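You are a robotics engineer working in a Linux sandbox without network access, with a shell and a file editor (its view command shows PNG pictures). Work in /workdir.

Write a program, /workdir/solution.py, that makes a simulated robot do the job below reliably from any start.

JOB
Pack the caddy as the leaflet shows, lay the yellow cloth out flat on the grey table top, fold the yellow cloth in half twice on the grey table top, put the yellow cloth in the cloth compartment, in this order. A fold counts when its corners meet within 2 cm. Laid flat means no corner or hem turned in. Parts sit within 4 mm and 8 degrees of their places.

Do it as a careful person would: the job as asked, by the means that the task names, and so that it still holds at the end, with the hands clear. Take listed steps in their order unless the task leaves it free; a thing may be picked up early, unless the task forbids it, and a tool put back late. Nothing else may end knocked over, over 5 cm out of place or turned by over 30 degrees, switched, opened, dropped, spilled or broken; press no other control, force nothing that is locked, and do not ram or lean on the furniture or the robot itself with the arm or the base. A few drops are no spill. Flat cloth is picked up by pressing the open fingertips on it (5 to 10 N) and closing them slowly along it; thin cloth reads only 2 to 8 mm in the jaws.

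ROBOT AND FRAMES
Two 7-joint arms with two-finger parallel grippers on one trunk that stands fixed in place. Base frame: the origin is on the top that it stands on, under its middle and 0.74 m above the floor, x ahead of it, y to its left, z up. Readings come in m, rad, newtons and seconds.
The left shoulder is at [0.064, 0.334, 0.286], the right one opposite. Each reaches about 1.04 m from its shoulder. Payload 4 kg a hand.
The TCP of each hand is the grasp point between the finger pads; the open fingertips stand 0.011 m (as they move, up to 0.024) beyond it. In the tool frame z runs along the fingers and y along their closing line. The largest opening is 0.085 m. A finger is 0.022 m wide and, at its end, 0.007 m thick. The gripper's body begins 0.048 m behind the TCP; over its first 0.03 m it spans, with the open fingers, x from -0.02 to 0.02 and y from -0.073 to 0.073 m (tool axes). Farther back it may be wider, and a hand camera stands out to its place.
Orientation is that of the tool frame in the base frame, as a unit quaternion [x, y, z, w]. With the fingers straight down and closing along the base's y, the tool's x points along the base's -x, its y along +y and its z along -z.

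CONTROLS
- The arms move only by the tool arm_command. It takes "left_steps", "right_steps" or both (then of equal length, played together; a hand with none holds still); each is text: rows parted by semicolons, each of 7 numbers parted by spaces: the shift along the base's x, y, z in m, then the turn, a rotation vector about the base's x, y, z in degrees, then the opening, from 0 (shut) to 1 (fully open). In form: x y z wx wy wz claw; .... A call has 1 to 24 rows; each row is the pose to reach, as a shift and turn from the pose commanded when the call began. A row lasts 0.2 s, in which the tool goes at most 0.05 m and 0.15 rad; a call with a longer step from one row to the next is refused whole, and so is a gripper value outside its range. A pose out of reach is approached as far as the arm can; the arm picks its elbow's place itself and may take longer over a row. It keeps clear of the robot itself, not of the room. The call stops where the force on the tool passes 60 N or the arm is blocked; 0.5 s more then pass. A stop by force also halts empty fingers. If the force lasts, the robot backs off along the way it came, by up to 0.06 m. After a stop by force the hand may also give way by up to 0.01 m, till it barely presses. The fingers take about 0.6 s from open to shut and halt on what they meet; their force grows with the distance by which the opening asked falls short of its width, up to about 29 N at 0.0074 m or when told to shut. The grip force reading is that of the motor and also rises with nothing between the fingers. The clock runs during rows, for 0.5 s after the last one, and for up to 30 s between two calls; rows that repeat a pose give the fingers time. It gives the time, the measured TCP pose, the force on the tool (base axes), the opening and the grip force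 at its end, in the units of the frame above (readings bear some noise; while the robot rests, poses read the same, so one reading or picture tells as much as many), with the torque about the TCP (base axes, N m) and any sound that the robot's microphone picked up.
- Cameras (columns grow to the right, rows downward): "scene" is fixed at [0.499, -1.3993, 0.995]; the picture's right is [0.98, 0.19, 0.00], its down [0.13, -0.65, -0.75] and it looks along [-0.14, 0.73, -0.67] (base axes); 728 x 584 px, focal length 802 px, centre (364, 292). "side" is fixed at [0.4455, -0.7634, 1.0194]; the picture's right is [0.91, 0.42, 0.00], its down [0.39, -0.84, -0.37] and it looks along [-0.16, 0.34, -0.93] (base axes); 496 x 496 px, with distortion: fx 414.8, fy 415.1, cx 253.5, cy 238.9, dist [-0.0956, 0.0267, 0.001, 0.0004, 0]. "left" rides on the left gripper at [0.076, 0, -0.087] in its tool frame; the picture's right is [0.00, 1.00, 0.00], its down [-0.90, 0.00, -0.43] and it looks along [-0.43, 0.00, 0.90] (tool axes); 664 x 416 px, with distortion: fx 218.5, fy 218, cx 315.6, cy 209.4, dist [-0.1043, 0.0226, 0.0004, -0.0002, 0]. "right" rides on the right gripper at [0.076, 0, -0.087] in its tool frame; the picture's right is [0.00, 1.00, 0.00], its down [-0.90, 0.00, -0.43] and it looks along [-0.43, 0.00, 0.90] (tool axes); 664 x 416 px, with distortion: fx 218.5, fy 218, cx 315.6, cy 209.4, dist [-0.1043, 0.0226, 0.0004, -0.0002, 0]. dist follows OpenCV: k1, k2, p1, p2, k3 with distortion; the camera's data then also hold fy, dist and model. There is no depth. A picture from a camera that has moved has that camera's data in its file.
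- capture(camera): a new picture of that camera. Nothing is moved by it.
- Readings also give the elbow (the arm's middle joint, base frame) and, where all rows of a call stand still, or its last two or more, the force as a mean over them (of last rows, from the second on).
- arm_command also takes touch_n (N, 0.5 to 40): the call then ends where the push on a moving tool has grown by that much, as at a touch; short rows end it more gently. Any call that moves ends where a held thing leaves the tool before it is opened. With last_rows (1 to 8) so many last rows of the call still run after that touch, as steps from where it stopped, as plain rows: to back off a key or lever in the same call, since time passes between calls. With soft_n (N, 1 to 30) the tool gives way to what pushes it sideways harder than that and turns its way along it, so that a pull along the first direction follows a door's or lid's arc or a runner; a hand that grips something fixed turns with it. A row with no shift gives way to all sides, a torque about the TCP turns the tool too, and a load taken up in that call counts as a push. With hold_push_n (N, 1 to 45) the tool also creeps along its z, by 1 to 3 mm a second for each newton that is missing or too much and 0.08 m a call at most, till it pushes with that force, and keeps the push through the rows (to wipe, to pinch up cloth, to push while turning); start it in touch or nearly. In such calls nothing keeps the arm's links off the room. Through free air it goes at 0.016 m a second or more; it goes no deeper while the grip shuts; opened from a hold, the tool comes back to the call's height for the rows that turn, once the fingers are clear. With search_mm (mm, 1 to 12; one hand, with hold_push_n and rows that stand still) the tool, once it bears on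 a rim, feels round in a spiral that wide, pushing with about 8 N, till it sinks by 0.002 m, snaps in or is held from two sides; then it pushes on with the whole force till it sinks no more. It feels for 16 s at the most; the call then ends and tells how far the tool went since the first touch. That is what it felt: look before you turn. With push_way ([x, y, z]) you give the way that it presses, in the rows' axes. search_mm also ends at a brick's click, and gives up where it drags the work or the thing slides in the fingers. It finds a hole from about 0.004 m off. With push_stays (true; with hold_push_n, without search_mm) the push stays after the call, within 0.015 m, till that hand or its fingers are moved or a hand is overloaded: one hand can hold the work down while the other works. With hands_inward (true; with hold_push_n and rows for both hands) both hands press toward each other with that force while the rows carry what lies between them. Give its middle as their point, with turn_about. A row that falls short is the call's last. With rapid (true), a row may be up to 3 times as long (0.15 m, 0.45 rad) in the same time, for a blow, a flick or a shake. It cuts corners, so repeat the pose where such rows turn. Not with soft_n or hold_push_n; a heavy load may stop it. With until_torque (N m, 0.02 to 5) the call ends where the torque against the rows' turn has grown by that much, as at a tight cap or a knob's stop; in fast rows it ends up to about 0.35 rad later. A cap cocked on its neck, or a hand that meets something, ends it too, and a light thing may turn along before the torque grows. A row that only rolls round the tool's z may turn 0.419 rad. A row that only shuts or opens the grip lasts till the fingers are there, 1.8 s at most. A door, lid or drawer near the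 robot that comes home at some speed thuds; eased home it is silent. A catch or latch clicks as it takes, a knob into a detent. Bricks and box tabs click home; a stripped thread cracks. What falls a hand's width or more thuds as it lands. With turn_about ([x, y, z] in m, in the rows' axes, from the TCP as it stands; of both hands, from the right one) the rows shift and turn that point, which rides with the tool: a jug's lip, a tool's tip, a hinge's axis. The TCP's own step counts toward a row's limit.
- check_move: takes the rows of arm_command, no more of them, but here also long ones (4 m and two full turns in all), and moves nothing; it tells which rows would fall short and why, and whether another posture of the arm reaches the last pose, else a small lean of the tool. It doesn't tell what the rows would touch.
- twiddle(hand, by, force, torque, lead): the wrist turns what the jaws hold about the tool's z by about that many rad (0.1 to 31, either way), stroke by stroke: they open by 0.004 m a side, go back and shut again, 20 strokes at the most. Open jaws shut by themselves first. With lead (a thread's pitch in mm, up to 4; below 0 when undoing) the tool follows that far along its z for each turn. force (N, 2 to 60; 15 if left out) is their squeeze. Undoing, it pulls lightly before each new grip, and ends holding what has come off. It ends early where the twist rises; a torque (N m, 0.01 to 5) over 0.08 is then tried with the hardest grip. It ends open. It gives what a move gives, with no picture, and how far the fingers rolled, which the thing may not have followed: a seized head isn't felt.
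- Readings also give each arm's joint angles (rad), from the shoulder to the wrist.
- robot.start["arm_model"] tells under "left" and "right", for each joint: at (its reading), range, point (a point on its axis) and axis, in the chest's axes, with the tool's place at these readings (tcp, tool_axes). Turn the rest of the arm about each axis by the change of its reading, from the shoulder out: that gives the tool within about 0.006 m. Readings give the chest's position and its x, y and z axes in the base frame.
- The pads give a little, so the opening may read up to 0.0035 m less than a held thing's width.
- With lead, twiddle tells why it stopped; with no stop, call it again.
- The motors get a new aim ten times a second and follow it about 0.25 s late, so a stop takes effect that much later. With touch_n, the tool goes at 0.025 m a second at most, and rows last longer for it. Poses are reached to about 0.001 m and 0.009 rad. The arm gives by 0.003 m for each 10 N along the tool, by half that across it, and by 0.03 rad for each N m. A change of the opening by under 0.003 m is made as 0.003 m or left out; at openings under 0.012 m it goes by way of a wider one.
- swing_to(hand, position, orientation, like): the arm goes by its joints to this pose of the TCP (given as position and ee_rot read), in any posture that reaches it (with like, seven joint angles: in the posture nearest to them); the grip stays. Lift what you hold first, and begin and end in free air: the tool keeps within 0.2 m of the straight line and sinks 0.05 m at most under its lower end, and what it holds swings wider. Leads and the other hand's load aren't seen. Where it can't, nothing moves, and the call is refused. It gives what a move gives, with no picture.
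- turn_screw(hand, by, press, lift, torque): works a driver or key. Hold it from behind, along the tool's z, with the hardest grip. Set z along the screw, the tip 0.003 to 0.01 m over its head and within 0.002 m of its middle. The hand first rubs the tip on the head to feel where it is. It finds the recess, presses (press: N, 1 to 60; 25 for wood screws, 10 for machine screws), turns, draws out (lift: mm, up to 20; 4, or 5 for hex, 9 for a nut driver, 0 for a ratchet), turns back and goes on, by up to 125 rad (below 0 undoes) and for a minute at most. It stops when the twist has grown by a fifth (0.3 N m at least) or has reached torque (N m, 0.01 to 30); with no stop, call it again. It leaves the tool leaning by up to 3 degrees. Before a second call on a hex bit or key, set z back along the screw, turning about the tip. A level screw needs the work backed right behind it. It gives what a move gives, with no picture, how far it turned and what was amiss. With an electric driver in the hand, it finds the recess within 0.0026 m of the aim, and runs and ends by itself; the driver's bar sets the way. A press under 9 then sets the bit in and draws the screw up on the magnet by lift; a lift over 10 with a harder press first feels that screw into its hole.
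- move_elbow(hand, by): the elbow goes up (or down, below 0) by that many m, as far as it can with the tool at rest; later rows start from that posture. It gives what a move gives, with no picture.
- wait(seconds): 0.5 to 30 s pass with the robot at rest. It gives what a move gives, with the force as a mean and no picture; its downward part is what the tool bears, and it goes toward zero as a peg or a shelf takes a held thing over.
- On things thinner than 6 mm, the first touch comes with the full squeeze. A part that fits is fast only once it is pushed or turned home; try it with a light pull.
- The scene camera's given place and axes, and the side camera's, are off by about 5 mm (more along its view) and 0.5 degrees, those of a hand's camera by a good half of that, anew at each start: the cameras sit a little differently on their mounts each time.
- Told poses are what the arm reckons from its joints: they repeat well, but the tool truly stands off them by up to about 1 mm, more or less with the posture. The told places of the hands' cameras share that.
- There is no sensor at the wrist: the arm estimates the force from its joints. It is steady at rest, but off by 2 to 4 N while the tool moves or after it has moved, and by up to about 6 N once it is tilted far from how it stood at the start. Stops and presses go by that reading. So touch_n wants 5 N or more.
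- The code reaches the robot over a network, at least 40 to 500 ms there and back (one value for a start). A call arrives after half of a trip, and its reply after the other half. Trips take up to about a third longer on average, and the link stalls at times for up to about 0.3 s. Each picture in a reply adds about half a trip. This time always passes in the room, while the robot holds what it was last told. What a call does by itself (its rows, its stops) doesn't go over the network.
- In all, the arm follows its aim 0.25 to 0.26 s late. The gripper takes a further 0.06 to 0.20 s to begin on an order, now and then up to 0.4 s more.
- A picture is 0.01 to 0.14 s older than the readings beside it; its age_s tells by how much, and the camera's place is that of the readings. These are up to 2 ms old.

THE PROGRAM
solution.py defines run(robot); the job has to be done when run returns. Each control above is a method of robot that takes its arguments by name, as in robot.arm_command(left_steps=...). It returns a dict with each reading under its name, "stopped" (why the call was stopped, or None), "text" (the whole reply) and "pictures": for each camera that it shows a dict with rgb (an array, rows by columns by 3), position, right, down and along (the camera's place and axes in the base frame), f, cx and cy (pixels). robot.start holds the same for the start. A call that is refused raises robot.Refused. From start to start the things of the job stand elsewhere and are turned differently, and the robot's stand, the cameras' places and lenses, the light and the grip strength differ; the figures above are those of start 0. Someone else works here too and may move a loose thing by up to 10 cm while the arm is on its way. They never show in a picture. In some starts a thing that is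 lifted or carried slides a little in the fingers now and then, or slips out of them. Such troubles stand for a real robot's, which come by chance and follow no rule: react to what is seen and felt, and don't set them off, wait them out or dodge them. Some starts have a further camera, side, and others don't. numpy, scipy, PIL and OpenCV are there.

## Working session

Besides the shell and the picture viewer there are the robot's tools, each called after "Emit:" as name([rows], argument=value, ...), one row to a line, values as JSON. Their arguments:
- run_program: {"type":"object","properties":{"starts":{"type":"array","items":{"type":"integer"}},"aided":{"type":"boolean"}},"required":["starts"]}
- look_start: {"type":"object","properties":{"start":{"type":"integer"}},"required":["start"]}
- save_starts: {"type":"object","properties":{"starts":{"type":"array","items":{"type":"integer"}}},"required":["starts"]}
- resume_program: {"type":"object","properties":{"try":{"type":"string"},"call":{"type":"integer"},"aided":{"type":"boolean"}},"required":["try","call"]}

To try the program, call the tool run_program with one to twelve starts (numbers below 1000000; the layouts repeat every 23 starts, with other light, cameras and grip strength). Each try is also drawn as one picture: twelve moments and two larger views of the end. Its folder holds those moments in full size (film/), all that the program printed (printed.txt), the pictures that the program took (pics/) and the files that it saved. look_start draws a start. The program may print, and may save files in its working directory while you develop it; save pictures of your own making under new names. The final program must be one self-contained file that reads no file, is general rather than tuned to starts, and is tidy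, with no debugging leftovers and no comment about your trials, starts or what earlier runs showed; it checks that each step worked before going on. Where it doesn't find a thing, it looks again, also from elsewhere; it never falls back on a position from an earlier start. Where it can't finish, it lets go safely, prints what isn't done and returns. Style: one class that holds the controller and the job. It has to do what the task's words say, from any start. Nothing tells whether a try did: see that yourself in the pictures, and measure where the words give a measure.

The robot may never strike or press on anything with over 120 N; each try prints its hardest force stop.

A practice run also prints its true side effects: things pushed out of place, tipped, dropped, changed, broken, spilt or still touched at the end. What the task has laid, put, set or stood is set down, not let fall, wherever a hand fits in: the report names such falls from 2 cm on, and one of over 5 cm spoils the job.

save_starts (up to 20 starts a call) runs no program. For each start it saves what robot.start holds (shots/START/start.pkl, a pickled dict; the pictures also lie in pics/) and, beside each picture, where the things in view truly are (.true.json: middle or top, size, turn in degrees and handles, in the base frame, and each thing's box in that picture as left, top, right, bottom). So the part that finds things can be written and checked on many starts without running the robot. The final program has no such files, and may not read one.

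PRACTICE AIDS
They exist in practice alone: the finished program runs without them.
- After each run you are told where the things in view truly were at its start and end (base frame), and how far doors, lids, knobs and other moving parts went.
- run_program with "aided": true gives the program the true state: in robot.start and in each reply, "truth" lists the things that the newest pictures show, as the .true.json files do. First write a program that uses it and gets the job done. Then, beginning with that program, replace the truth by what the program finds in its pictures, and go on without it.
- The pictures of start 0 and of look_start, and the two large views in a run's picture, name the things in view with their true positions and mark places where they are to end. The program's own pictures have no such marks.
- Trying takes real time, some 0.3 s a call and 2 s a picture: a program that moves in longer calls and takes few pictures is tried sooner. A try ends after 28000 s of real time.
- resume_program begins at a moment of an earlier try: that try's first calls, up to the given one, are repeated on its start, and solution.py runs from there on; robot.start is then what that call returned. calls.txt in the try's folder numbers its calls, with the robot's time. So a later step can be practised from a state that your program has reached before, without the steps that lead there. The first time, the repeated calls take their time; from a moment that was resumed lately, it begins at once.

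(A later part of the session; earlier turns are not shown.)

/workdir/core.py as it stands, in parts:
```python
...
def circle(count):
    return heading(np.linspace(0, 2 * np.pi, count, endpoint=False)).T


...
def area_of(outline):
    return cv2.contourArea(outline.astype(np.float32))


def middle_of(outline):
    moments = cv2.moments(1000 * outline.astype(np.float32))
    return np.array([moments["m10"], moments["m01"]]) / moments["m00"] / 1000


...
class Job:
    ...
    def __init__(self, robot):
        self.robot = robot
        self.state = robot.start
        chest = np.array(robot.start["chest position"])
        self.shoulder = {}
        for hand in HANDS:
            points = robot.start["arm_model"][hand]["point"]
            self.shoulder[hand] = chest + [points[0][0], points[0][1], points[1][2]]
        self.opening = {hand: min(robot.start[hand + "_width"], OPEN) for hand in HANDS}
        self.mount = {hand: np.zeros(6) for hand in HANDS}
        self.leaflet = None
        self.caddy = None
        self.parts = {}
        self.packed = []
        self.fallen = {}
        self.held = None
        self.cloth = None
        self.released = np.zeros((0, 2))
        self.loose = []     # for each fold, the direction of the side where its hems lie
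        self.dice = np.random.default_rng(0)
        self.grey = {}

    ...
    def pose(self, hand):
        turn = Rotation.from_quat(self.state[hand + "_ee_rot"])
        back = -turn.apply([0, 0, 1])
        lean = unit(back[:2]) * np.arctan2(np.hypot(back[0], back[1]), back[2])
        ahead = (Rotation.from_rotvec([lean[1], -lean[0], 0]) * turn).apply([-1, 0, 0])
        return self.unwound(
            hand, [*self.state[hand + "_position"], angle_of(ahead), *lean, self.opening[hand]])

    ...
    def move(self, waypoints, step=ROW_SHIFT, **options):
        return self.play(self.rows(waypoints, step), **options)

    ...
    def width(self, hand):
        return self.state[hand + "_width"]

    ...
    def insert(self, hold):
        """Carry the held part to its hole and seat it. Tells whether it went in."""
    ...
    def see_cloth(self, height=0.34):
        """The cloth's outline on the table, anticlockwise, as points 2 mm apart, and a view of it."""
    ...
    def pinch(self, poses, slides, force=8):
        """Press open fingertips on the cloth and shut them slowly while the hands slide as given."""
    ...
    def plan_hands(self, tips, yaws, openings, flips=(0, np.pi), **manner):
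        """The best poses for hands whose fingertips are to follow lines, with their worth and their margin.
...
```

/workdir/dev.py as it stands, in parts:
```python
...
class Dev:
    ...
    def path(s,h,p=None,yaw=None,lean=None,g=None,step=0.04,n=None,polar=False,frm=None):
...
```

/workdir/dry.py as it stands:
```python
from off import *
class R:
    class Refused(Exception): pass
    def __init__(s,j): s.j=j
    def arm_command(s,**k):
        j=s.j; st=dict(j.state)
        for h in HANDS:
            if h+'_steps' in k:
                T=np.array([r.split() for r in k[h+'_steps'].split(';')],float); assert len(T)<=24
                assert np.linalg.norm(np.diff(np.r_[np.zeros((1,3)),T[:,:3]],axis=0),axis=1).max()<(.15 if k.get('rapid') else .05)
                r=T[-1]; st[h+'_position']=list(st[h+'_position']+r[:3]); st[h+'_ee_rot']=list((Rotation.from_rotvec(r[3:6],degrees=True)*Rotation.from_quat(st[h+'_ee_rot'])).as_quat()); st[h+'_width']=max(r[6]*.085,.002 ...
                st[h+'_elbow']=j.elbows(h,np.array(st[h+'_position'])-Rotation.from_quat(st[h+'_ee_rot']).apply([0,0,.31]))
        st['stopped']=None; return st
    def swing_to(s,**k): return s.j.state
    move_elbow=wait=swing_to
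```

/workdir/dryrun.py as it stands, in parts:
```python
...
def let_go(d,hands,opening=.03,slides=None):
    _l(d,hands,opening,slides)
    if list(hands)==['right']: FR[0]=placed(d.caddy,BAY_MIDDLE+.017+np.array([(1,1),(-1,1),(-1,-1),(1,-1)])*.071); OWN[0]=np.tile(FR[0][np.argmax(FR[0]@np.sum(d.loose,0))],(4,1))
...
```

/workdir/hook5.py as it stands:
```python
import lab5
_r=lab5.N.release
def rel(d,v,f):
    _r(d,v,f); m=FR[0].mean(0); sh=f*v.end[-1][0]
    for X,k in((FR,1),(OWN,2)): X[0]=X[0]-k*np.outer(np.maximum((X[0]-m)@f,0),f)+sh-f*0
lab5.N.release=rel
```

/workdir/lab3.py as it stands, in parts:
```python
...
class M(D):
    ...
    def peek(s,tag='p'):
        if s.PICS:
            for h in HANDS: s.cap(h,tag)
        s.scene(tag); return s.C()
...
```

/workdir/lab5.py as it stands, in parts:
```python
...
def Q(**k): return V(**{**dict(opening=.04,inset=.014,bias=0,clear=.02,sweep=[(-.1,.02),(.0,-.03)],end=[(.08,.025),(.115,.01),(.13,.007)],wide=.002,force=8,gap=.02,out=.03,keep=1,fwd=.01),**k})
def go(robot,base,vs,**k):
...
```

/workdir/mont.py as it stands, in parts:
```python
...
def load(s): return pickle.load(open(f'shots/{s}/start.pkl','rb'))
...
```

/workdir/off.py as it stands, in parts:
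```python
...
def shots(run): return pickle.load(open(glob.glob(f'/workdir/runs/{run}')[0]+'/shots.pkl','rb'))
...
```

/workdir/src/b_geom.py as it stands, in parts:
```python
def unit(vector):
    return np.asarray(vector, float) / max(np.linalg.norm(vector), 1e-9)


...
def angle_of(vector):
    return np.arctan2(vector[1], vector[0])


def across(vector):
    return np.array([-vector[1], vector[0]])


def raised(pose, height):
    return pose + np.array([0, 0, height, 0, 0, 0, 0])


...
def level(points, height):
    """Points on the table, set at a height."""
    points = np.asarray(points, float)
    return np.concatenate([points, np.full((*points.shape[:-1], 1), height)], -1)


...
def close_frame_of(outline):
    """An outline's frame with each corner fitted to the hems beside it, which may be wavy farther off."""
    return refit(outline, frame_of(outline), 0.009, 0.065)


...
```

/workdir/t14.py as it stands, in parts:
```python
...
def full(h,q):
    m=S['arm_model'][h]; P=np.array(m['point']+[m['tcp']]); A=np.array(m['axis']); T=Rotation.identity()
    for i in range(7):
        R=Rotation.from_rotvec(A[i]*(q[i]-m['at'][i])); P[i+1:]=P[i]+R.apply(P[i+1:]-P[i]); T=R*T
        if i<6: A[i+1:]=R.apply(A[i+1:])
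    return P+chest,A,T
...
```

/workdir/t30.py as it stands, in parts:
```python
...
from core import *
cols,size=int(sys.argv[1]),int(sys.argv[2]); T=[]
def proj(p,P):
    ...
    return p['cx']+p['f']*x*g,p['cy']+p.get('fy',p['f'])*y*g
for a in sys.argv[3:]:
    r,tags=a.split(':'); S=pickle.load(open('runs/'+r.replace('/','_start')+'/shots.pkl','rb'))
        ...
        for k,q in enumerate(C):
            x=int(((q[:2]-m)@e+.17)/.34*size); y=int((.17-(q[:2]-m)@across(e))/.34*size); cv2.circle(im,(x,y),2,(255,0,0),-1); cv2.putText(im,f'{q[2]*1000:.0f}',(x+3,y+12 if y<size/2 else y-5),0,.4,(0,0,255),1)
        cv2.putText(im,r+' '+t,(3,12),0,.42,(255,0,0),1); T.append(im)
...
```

View /workdir/v/a.png

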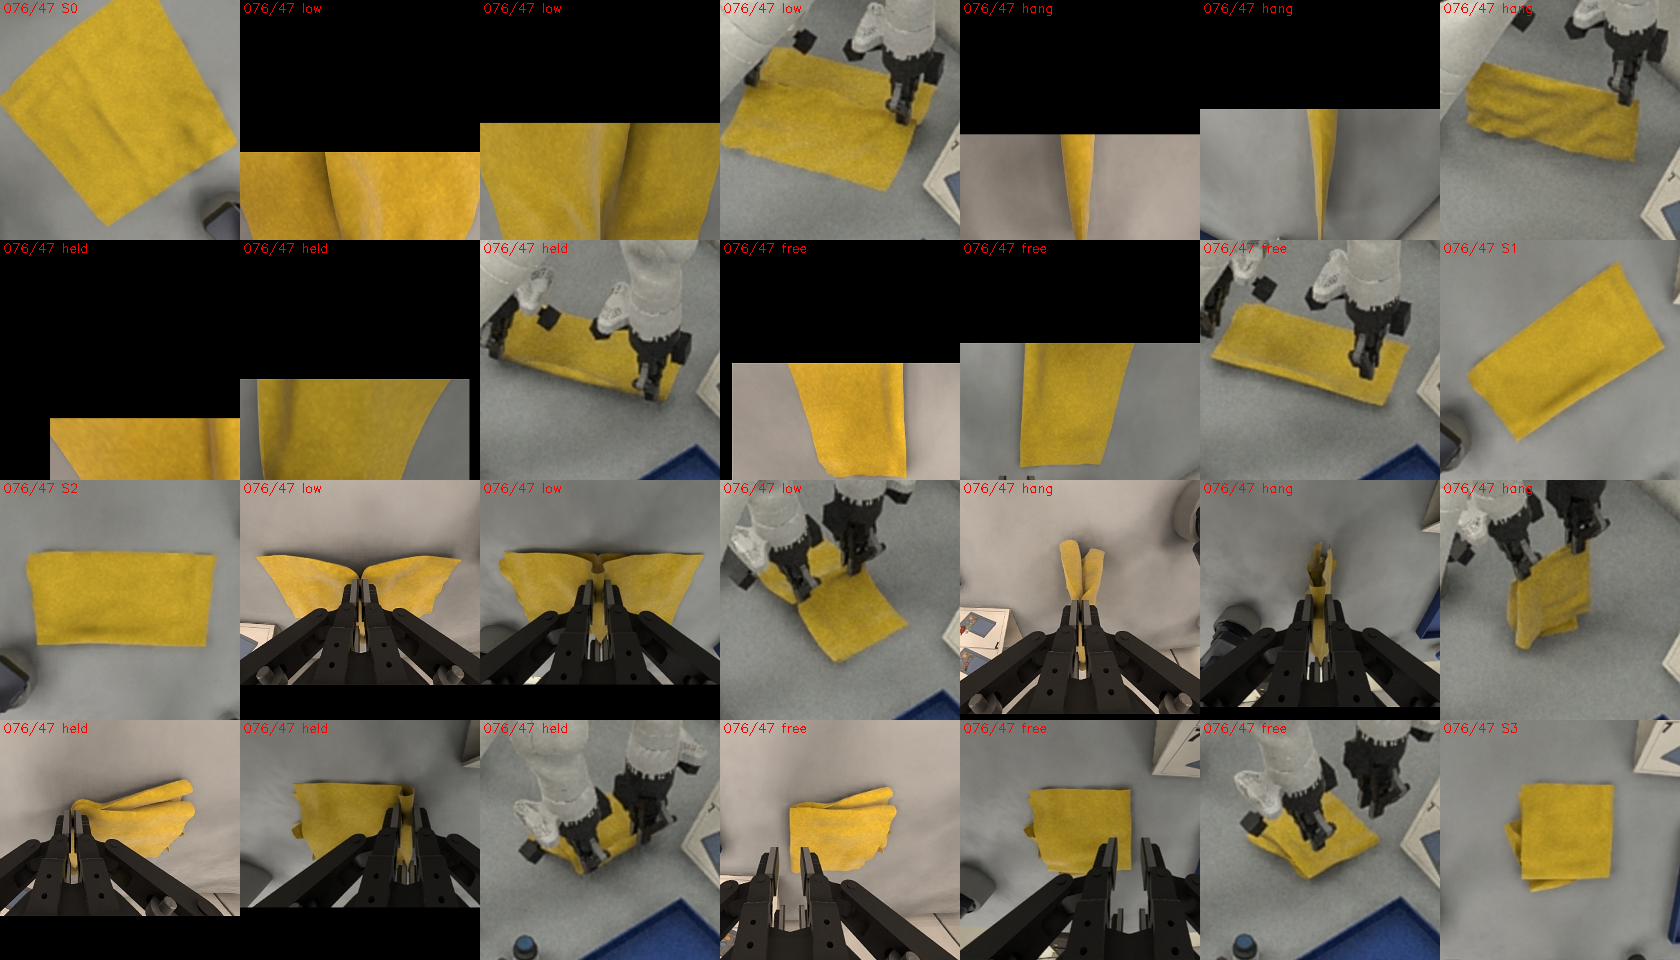

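```bash
cd /workdir; cat >> lab5.py <<'EOF'
def probe(specs):
    def f(s,o):
        fr=close_frame_of(o); way=s.loose[0]; fr=np.roll(fr,-np.argmax((fr+np.roll(fr,-1,0))@way),0); line=unit(fr[1]-fr[0]); mid=fr[:2].mean(0)
        top=s.near; bot=[i for i in range(4) if i not in top]
        def L(): C=s.peek('pr'); return np.array([np.linalg.norm(np.diff(C[k,:2],axis=0)) for k in(top,bot)])
        for x,op,force,inset,pitch in specs:
            p=mid+x*line-inset*way; a=L()
            pl=max((s.plan_hands({h:level([p,p],0)+[[0,0,0],[0,0,.04]]},{h:np.full(2,angle_of(across(line)))},{h:[op,0]},steady=True,leans=pitch*way) for h in HANDS),key=lambda p:p[0])
            (h,path),=pl[2].items()
            s.pinch({h:path[0]},{h:np.zeros(2)},force); b=L(); w=s.width(h); s.move({h:raised(s.pose(h),.035)},.02); c=L()
            print(f'\n x{x*1000:.0f} o{op*1000:.0f} F{force} i{inset*1000:.0f} p{path[0][4:6]@way:.1f} w{w*1e4:.0f},{s.width(h)*1e4:.0f}',mm([b-a,c-a]),end='')
            s.move({h:raised(s.pose(h),-.035)},.02); s.let_go([h],op,{h:np.zeros(2)}); print(' back',mm([L()-a]),end='')
        s.see_cloth(); return None
    return f
EOF
cat > solution.py <<'EOF'
import sys; sys.path.insert(0,'/workdir')
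from lab5 import *
def run(robot): go(robot,'063_start47',[Q(bias=-.0025,k=1),probe([(0,.08,8,.018,0),(-.08,.05,15,.018,0),(.08,.05,5,.018,0),(0,.05,8,.018,0),(-.08,.065,8,.008,0),(.08,.065,8,.03,0)])])
EOF
RUN=76 HOOK=/workdir/hook5.py python3 dryrun.py 47 -10 .25 .02; python3 - <<'EOF'
import pickle,numpy as np
S=pickle.load(open('/workdir/runs/076_start47/shots.pkl','rb'))
C=np.array([t for t in S[0]['truth'] if t['name']=='yellow cloth'][0]['own_corners']); print(C, np.linalg.norm(C[:,None]-C,axis=2).round(3))
EOF
```

```text
f1 m21 p 0.1 0.0 w 20,20 hang -138,138,50 -138,-143,50 143,138,50 143,-143,50 | held -281,0,50 -281,0,50 | free 0,0,50 0,0,50 | S1 140,281,140,281 1.00 ok
 x0 o80 F8 i18 p0.0 w20,20 0,0 0,0 back 0,0
 x-80 o50 F15 i18 p0.0 w20,20 0,0 0,0 back 0,0
 x80 o50 F5 i18 p0.0 w20,20 0,0 0,0 back 0,0
 x0 o50 F8 i18 p0.0 w20,20 0,0 0,0 back 0,0
 x-80 o65 F8 i8 p0.0 w20,20 0,0 0,0 back 0,0
 x80 o65 F8 i30 p0.0 w20,20 0,0 0,0 back 0,0 end 0s
[[ 0.094 -0.092  0.007]
 [ 0.141  0.176  0.001]
 [ 0.422  0.13   0.001]
 [ 0.36  -0.146  0.001]] [[0.    0.272 0.396 0.271]
 [0.272 0.    0.285 0.389]
 [0.396 0.285 0.    0.283]
 [0.271 0.389 0.283 0.   ]]
```

Emit:
resume_program(try="063_start47", call=91, aided=true)

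```text
start 47: the program ran to its end; ended at 408 s after 106 calls; force stops 0; side effects: none; picture: runs/077_start47/film.png
truly, at the start (base frame, m): optics caddy middle [0.478, -0.413, 0.014], turned -44.0 degrees; air blower middle [0.458, -0.642, 0.049], turned -95.0 degrees; lens cleaner bottle middle [0.391, -0.681, 0.044], turned -72.0 degrees; swab tube middle [0.394, -0.546, 0.04], turned 126.0 degrees; lens brush middle [0.202, -0.426, 0.037], turned -111.0 degrees; magnifying loupe middle [0.222, -0.365, 0.022], turned 23.0 degrees; blue cover glass pot middle [0.315, -0.522, 0.018], turned 127.0 degrees; orange cover glass pot middle [0.558, -0.744, 0.018], turned -14.0 degrees; yellow cloth middle [0.204, -0.168, 0.019], its own corners [[0.109, -0.147, 0.001], [0.204, -0.171, 0.001], [0.333, -0.166, 0.001], [0.2, -0.229, 0.001]], 21% lying open; grey table top top [0.354, -0.212, 0.0], turned -45.0 degrees; cloth compartment top [0.433, -0.37, 0.006], turned -44.0 degrees; leaflet middle [0.634, -0.201, 0.133], turned -47.0 degrees
truly, at the end (base frame, m): optics caddy middle [0.478, -0.413, 0.014], turned -44.0 degrees; air blower middle [0.458, -0.642, 0.049], turned -95.0 degrees; lens cleaner bottle middle [0.391, -0.681, 0.044], turned -72.0 degrees; swab tube middle [0.394, -0.546, 0.04], turned 126.0 degrees; lens brush middle [0.202, -0.426, 0.037], turned -111.0 degrees; magnifying loupe middle [0.222, -0.365, 0.022], turned 23.0 degrees; blue cover glass pot middle [0.315, -0.522, 0.018], turned 127.0 degrees; orange cover glass pot middle [0.558, -0.744, 0.018], turned -14.0 degrees; yellow cloth middle [0.294, 0.006, 0.005], its own corners [[0.195, -0.074, 0.009], [0.281, 0.146, 0.004], [0.252, 0.141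, 0.001], [0.205, -0.097, 0.002]], 45% lying open; grey table top top [0.354, -0.212, 0.0], turned -45.0 degrees; cloth compartment top [0.433, -0.37, 0.006], turned -44.0 degrees

f1 m21 p 0.1 0.0 w 20,20 hang 1,-141,14 5,139,14 5,145,15 3,-138,16 | held -4,4,8 -7,-7,1 | free -5,3,8 -7,-8,1 | S1 143,282,144,294 1.00 ok
 x0 o80 F8 i18 p0.0 w100,100 -84,-78 -101,-76 back -16,-38
 x-80 o50 F15 i18 p0.0 w108,108 -24,-18 -38,-6 back -4,14
 x80 o50 F5 i18 p0.0 w100,100 -19,-16 -45,-11 back -8,8
 x0 o50 F8 i18 p0.0 w23,23 -42,-36 -65,-57 back -1,2
 x-80 o65 F8 i8 p0.0 w36,36 -40,-40 -46,-48 back -17,-23
 x80 o65 F8 i30 p0.0 w64,64 18,-13 19,-26 back 1,-7 end 408s
```

```bash
cd /workdir; python3 - <<'EOF'
import pickle,cv2,numpy as np
S=pickle.load(open('runs/076_start47/shots.pkl','rb'))
T=[]
for i in (1,2,15,16,19,22):
    im=S[i]['pic']['rgb']; T.append(cv2.resize(im[70:270,216:416],None,fx=2.6,fy=2.6,interpolation=cv2.INTER_CUBIC))
cv2.imwrite('v/a.png',np.vstack([np.hstack(T[:3]),np.hstack(T[3:])])[...,::-1])
EOF
```

```text
(no output)
```

View /workdir/v/a.png

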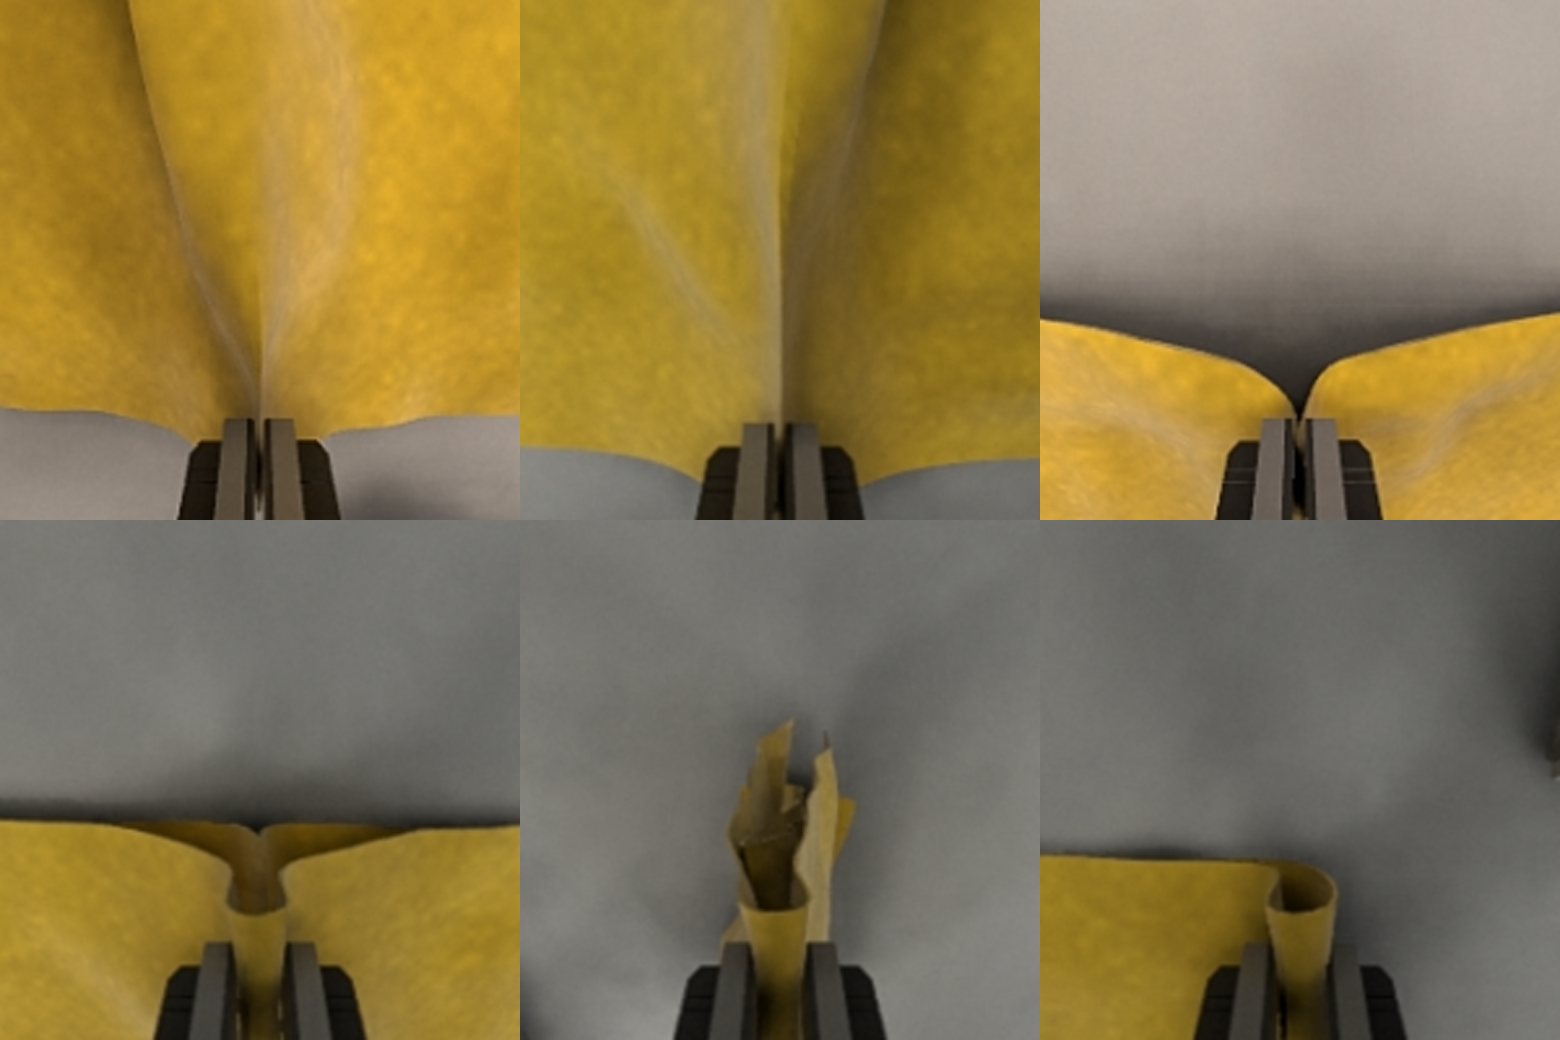

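```bash
cd /workdir; cat > t37.py <<'EOF'
"""t37.py run: first near-flat sightings with gripped corners marked"""
import sys,pickle,cv2,glob,numpy as np
from core import *
exec(open('t30.py').read().split("for a in sys.argv")[0].split("cols,size")[0]); 
def proj(p,P):
    P=P-p['position']; z=P@p['along']; x=(P@p['right'])/z; y=(P@p['down'])/z
    k1,k2,p1,p2,k3=p.get('dist',[0]*5); r=x*x+y*y; g=1+k1*r+k2*r*r
    return p['cx']+p['f']*x*g,p['cy']+p.get('fy',p['f'])*y*g
size=int(sys.argv[2]); cols=int(sys.argv[3]); lo=float(sys.argv[4]); hi=float(sys.argv[5]); T=[]
def own(s): return np.array([t for t in s['truth'] if t['name']=='yellow cloth'][0]['own_corners'])
for d in sorted(glob.glob(f'runs/{sys.argv[1]}_*')):
    S=[s for s in pickle.load(open(d+'/shots.pkl','rb')) if 'outline' in s]
    for a,s in zip(S,S[1:]):
        sh=area_of(s['outline'])/.285**2
        if 'grips' not in a or len(a['grips'])<2 or not lo<sh<hi: continue
        C=own(s); A=own(a); gi=[np.linalg.norm(A[:,:2]-g.point,axis=1).argmin() for g in a['grips']]; gd=[np.linalg.norm(A[i,:2]-g.point) for i,g in zip(gi,a['grips'])]
        m=middle_of(s['outline']); up=unit(C[gi,:2].mean(0)-m); e=-across(up); u=np.linspace(-.18,.18,size)
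        G=m+u[None,:,None]*e-u[:,None,None]*across(e); U,V=proj(s['pic'],level(G,.002))
        im=cv2.remap(np.ascontiguousarray(s['pic']['rgb']),U.astype(np.float32),V.astype(np.float32),cv2.INTER_CUBIC)
        for k,q in enumerate(C):
            x=int(((q[:2]-m)@e+.18)/.36*size); y=int((.18-(q[:2]-m)@across(e))/.36*size); cv2.circle(im,(x,y),2,(255,0,0),-1)
            cv2.putText(im,f'{q[2]*1000:.0f}'+(f'/{gd[gi.index(k)]*1000:.0f}' if k in gi else ''),(x+3 if x<size/2 else x-30,y+12 if y<size/2 else y-5),0,.36,(0,0,255),1)
        cv2.putText(im,d[-2:]+' '+s['tag']+f' {area_of(a["outline"])/.285**2*100:.0f}>{sh*100:.0f}',(3,size//2),0,.42,(255,0,0),1); T.append(im)
while len(T)%cols: T.append(T[0]*0)
cv2.imwrite('v/a.png',np.vstack([np.hstack(T[i:i+cols]) for i in range(0,len(T),cols)])[...,::-1]); print(len(T))
EOF
python3 t37.py 075 210 9 .74 1.1
```

```text
63
```

View /workdir/v/a.png

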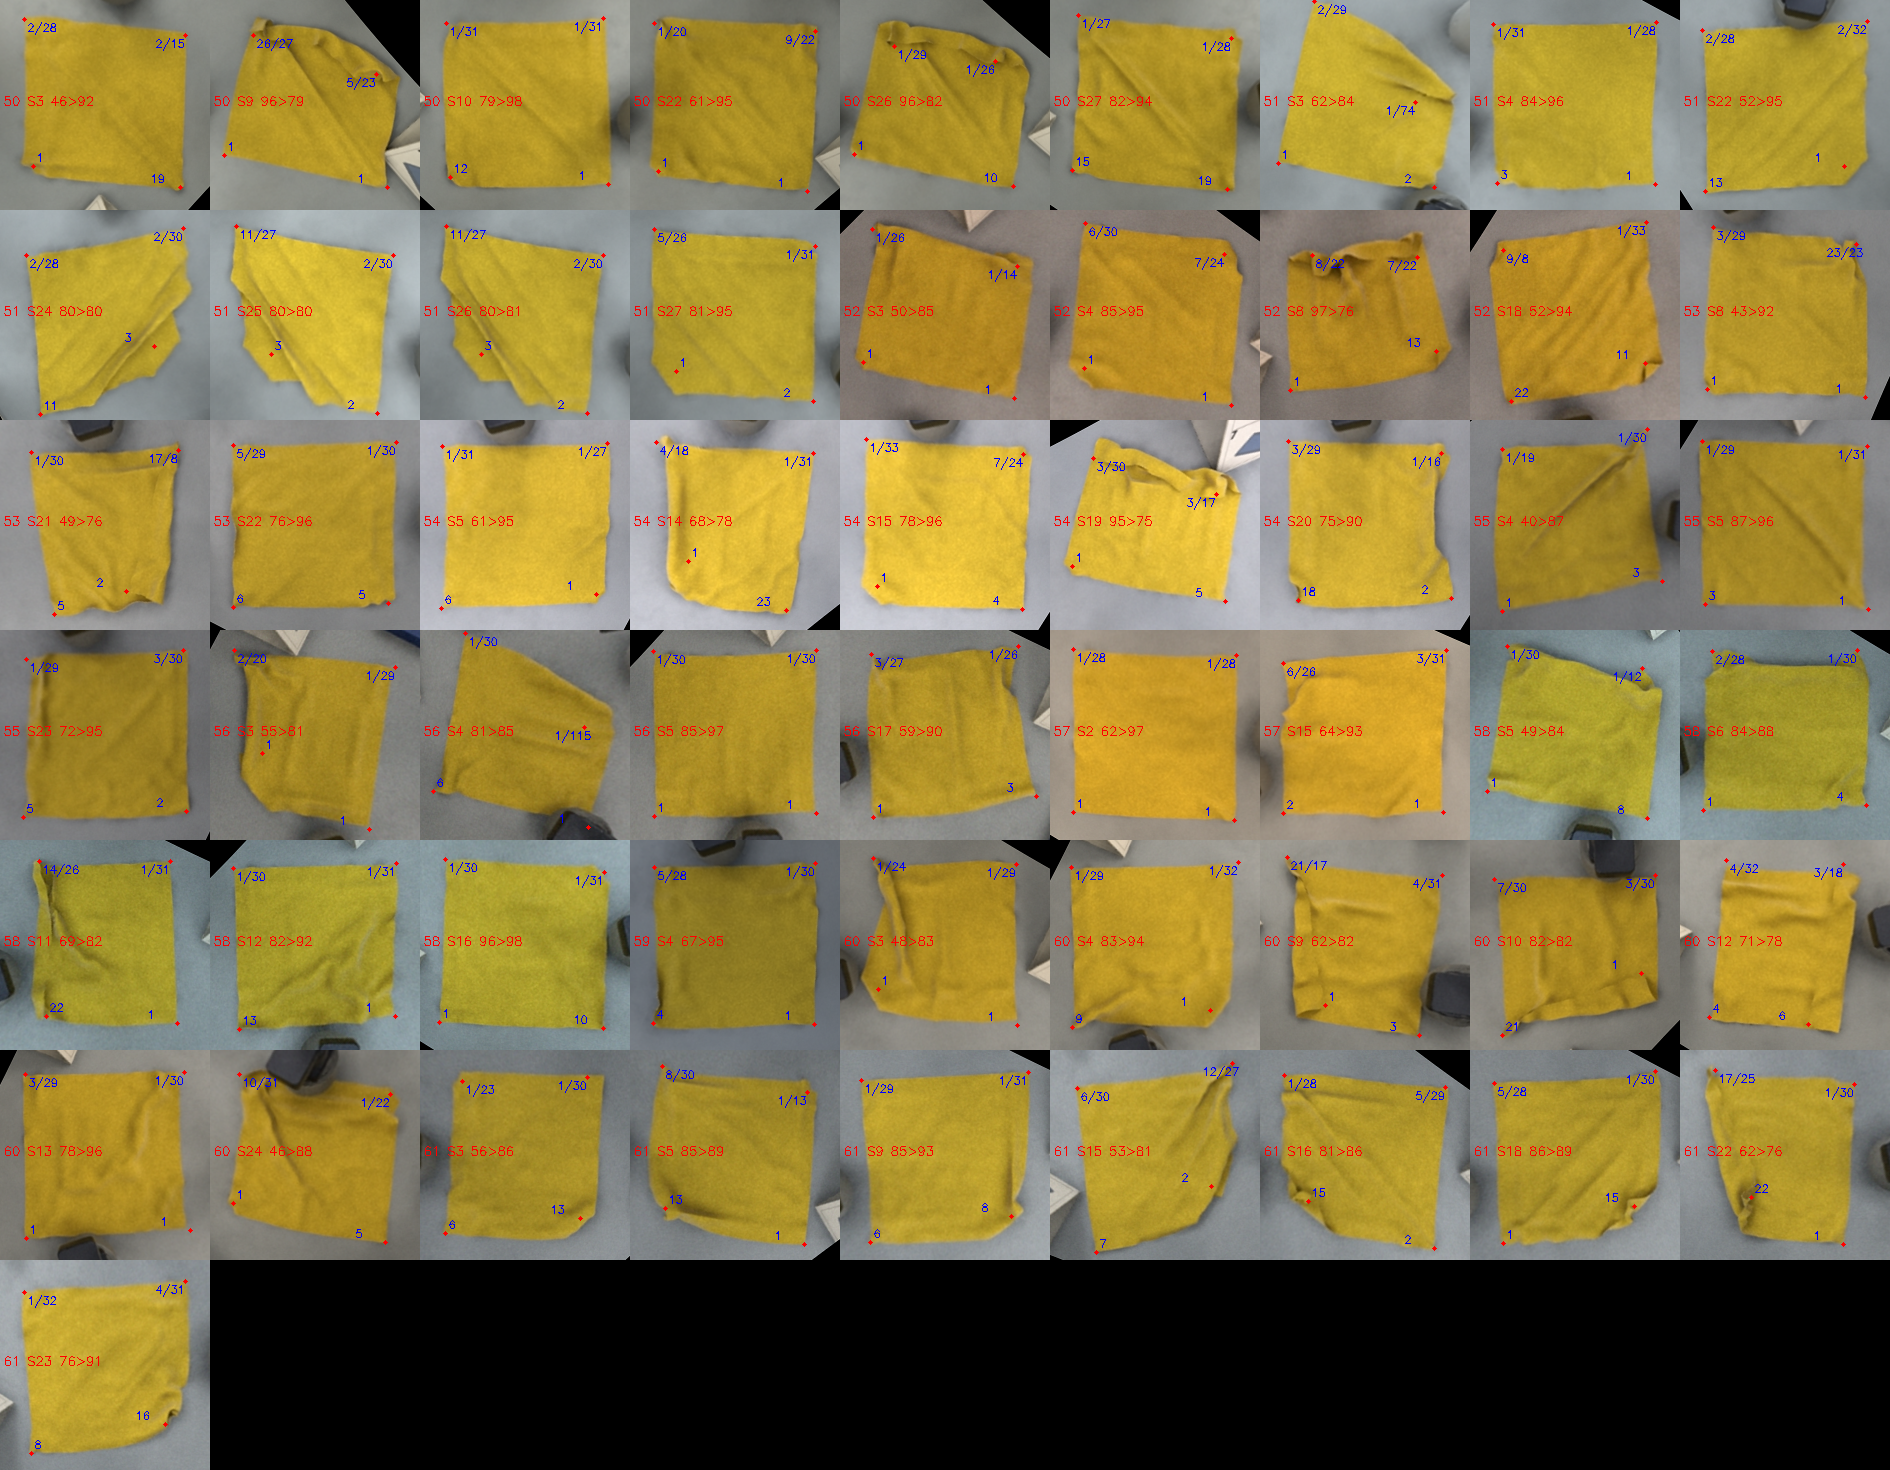

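```bash
cd /workdir; cat > t38.py <<'EOF'
"""history of each own corner: depth inside outline / z, and nearness of grips"""
import sys,pickle,cv2,glob,numpy as np
from core import *
def own(s): return np.array([t for t in s['truth'] if t['name']=='yellow cloth'][0]['own_corners'])
for d in sorted(glob.glob(f'runs/{sys.argv[1]}_*')):
    S=[s for s in pickle.load(open(d+'/shots.pkl','rb')) if 'outline' in s][:int(sys.argv[2])]
    print(d[-2:],' '.join(f"{area_of(s['outline'])/.285**2*100:7.0f}" for s in S))
    for k in range(4):
        r=[]
        for s in S:
            C=own(s); dep=cv2.pointPolygonTest(s['outline'].astype(np.float32),tuple(C[k,:2]),True)*1000
            g=min([np.linalg.norm(C[k,:2]-g.point) for g in s.get('grips',[])],default=1)*1000
            t=(f"{dep:.0f}{'u' if C[k,2]<.0035 else 'o'}" if dep>3 else '^' if C[k,2]>.011 else '.')+(f'G{g:.0f}' if g<45 else '')
            r.append(f'{t:>7}')
        print('  ',' '.join(r))
EOF
python3 t38.py 075 11
```

```text
50      24      46      46      92      91      92      97      97      96      79      98
        7u    .G21      6o      6o      7o      7o      6o      6o      6o    .G31       .
         ^      8u    .G31      7u      7u      7u      8u      8u   7uG23     25o      6o
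      .G25       ^    .G28       .       .       .       .       .    .G27       ^       .
         .     18u  27uG15       .       .       .       .       .       .    .G31       .
51      22      30      62      84      96      96      98      96      50      49      49
    13uG42       .     70u     60u       .       .       .       .       .       .       .
       28u    .G24       .       .       .       .       .       .       .       .       .
      .G29       ^     87u    .G31       .       .       .       .       .       .       .
         .     22u    .G29    .G28       .       .       .       .       .       .       .
52      20      40      50      85      95      95      97      97      76      73      37
       10u    .G32    .G26       .       .       .       .       .    .G31    .G31       .
       14u     47u  19uG14     18u     20u     21u     20u     20u  22oG10   18oG9     41u
      .G24   6oG20      4u    .G30       .       .       .    .G22     20o     19o     49u
        7u  34uG40  10oG29   9uG24     15o     15o     17o  18oG22      8o      8o     14o
53      22      36      43      46      33      36      38      43      92      91      94
       13u    .G25    .G32       .       .       ^     36u  25uG29       .      5o       .
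       18u     15u    .G27    .G23  12uG10       .    .G27    .G23       ^       ^       ^
      .G26       .       .       .       .     13u     35o    .G31       .       .       .
         .     26u   4uG21   8uG12       .    .G26    .G45       .       .       .       .
54      18      36      49      50      61      95      94      97      97      35      50
       24u       .    .G31    .G23       .       .       .       .       .       .     15u
        4o     49u   8uG40      8u    .G31       .       .       .       .     12o     10o
      .G21    .G25  12oG18      5o    .G27       .       .       .    .G29     38u     37u
        3o  24uG21   8uG17      7u     80o      7u      8u      8u   7uG23   7oG16   4oG19
55      21      38      42      40      87      96      96      96      50      50      47
     6uG42       .       .       .    .G29       .       .       .       .       .       .
         .       .     39u    .G28       .       .       .       .       .       .       .
      .G31    .G25    .G25    .G30       .       .       .       .       .       .       .
         .     40o     17u    .G19    .G31       .       .       .       ^       ^       .
56      21      44      55      81      85      97      95      97      96      49      49
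       13u       .      4o       .     52u       .       .       .       .      4o      3o
       15u     68u     17u     33u       .       .       .       .       .       .       .
      .G26    .G28    .G20       .    .G30       .       .       .       .       .       .
         .     50u    .G29    .G30    .G30       .       .       .       .      4o      4o
57      19      62      97      96      99      95      50      50      26      26      24
     15uG7       .       .       .       .       .       .       .       .       .       ^
       30u    .G28       .       .       .       .      3o       ^      8o       .      4o
      .G31    .G28       .       .       .       .       .       .       .       ^       ^
        7o     44u       .       .       .       .       .       .     21o     23o     11o
58      19      26      27      55      49      84      88      87      88      89      69
     12uG9       .       .     59u  14uG12       .       .       .       .    .G29    .G26
       23u       .       .    .G23       .    .G28       .       .       .    .G42       ^
      .G30       .       .     74u    .G30    .G30       .       .       .       ^       .
         .    .G23    .G25       .    .G30       .       .       .       .       .    .G31
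59      21      46      41      67      95      94      96      96      95      50      49
       14u     18o       .     47o       .       .       .       .       .      3o      3o
    27uG27       ^       .    .G30       .       .       .       .       .      4o      3o
         .     58u    .G28    .G28       .       .      4o      4o      4o       .       .
      .G22    .G24    .G25       .       .       .       .       .       .       .       .
60      21      35      48      83      94      94      95      95      62      82      82
       12u    .G27    .G24       .       .       .       .       .       .    .G30       .
       30u       .    .G29    .G29       .       .       .       .    .G31    .G30    .G29
      .G25       .       .    .G32       .       .       .    .G29   5uG17       ^    ^G19
         .     21u     44u     23u     23u     26u     27u  27uG43       .     26u     26u
61      18      40      56      86      85      89      90      91      85      93      91
     9uG12    .G24      5o       .    .G30       .       .       .       .       .       .
       29u     67u   8uG23      8u   8uG13     10u      9u       .    .G29       .       .
         .       .    .G30      3u      4u       .       .       .    .G31       .       .
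       34o  26uG20     28u     12o     13o       ^      5o      5o      8o      6o      8o
```

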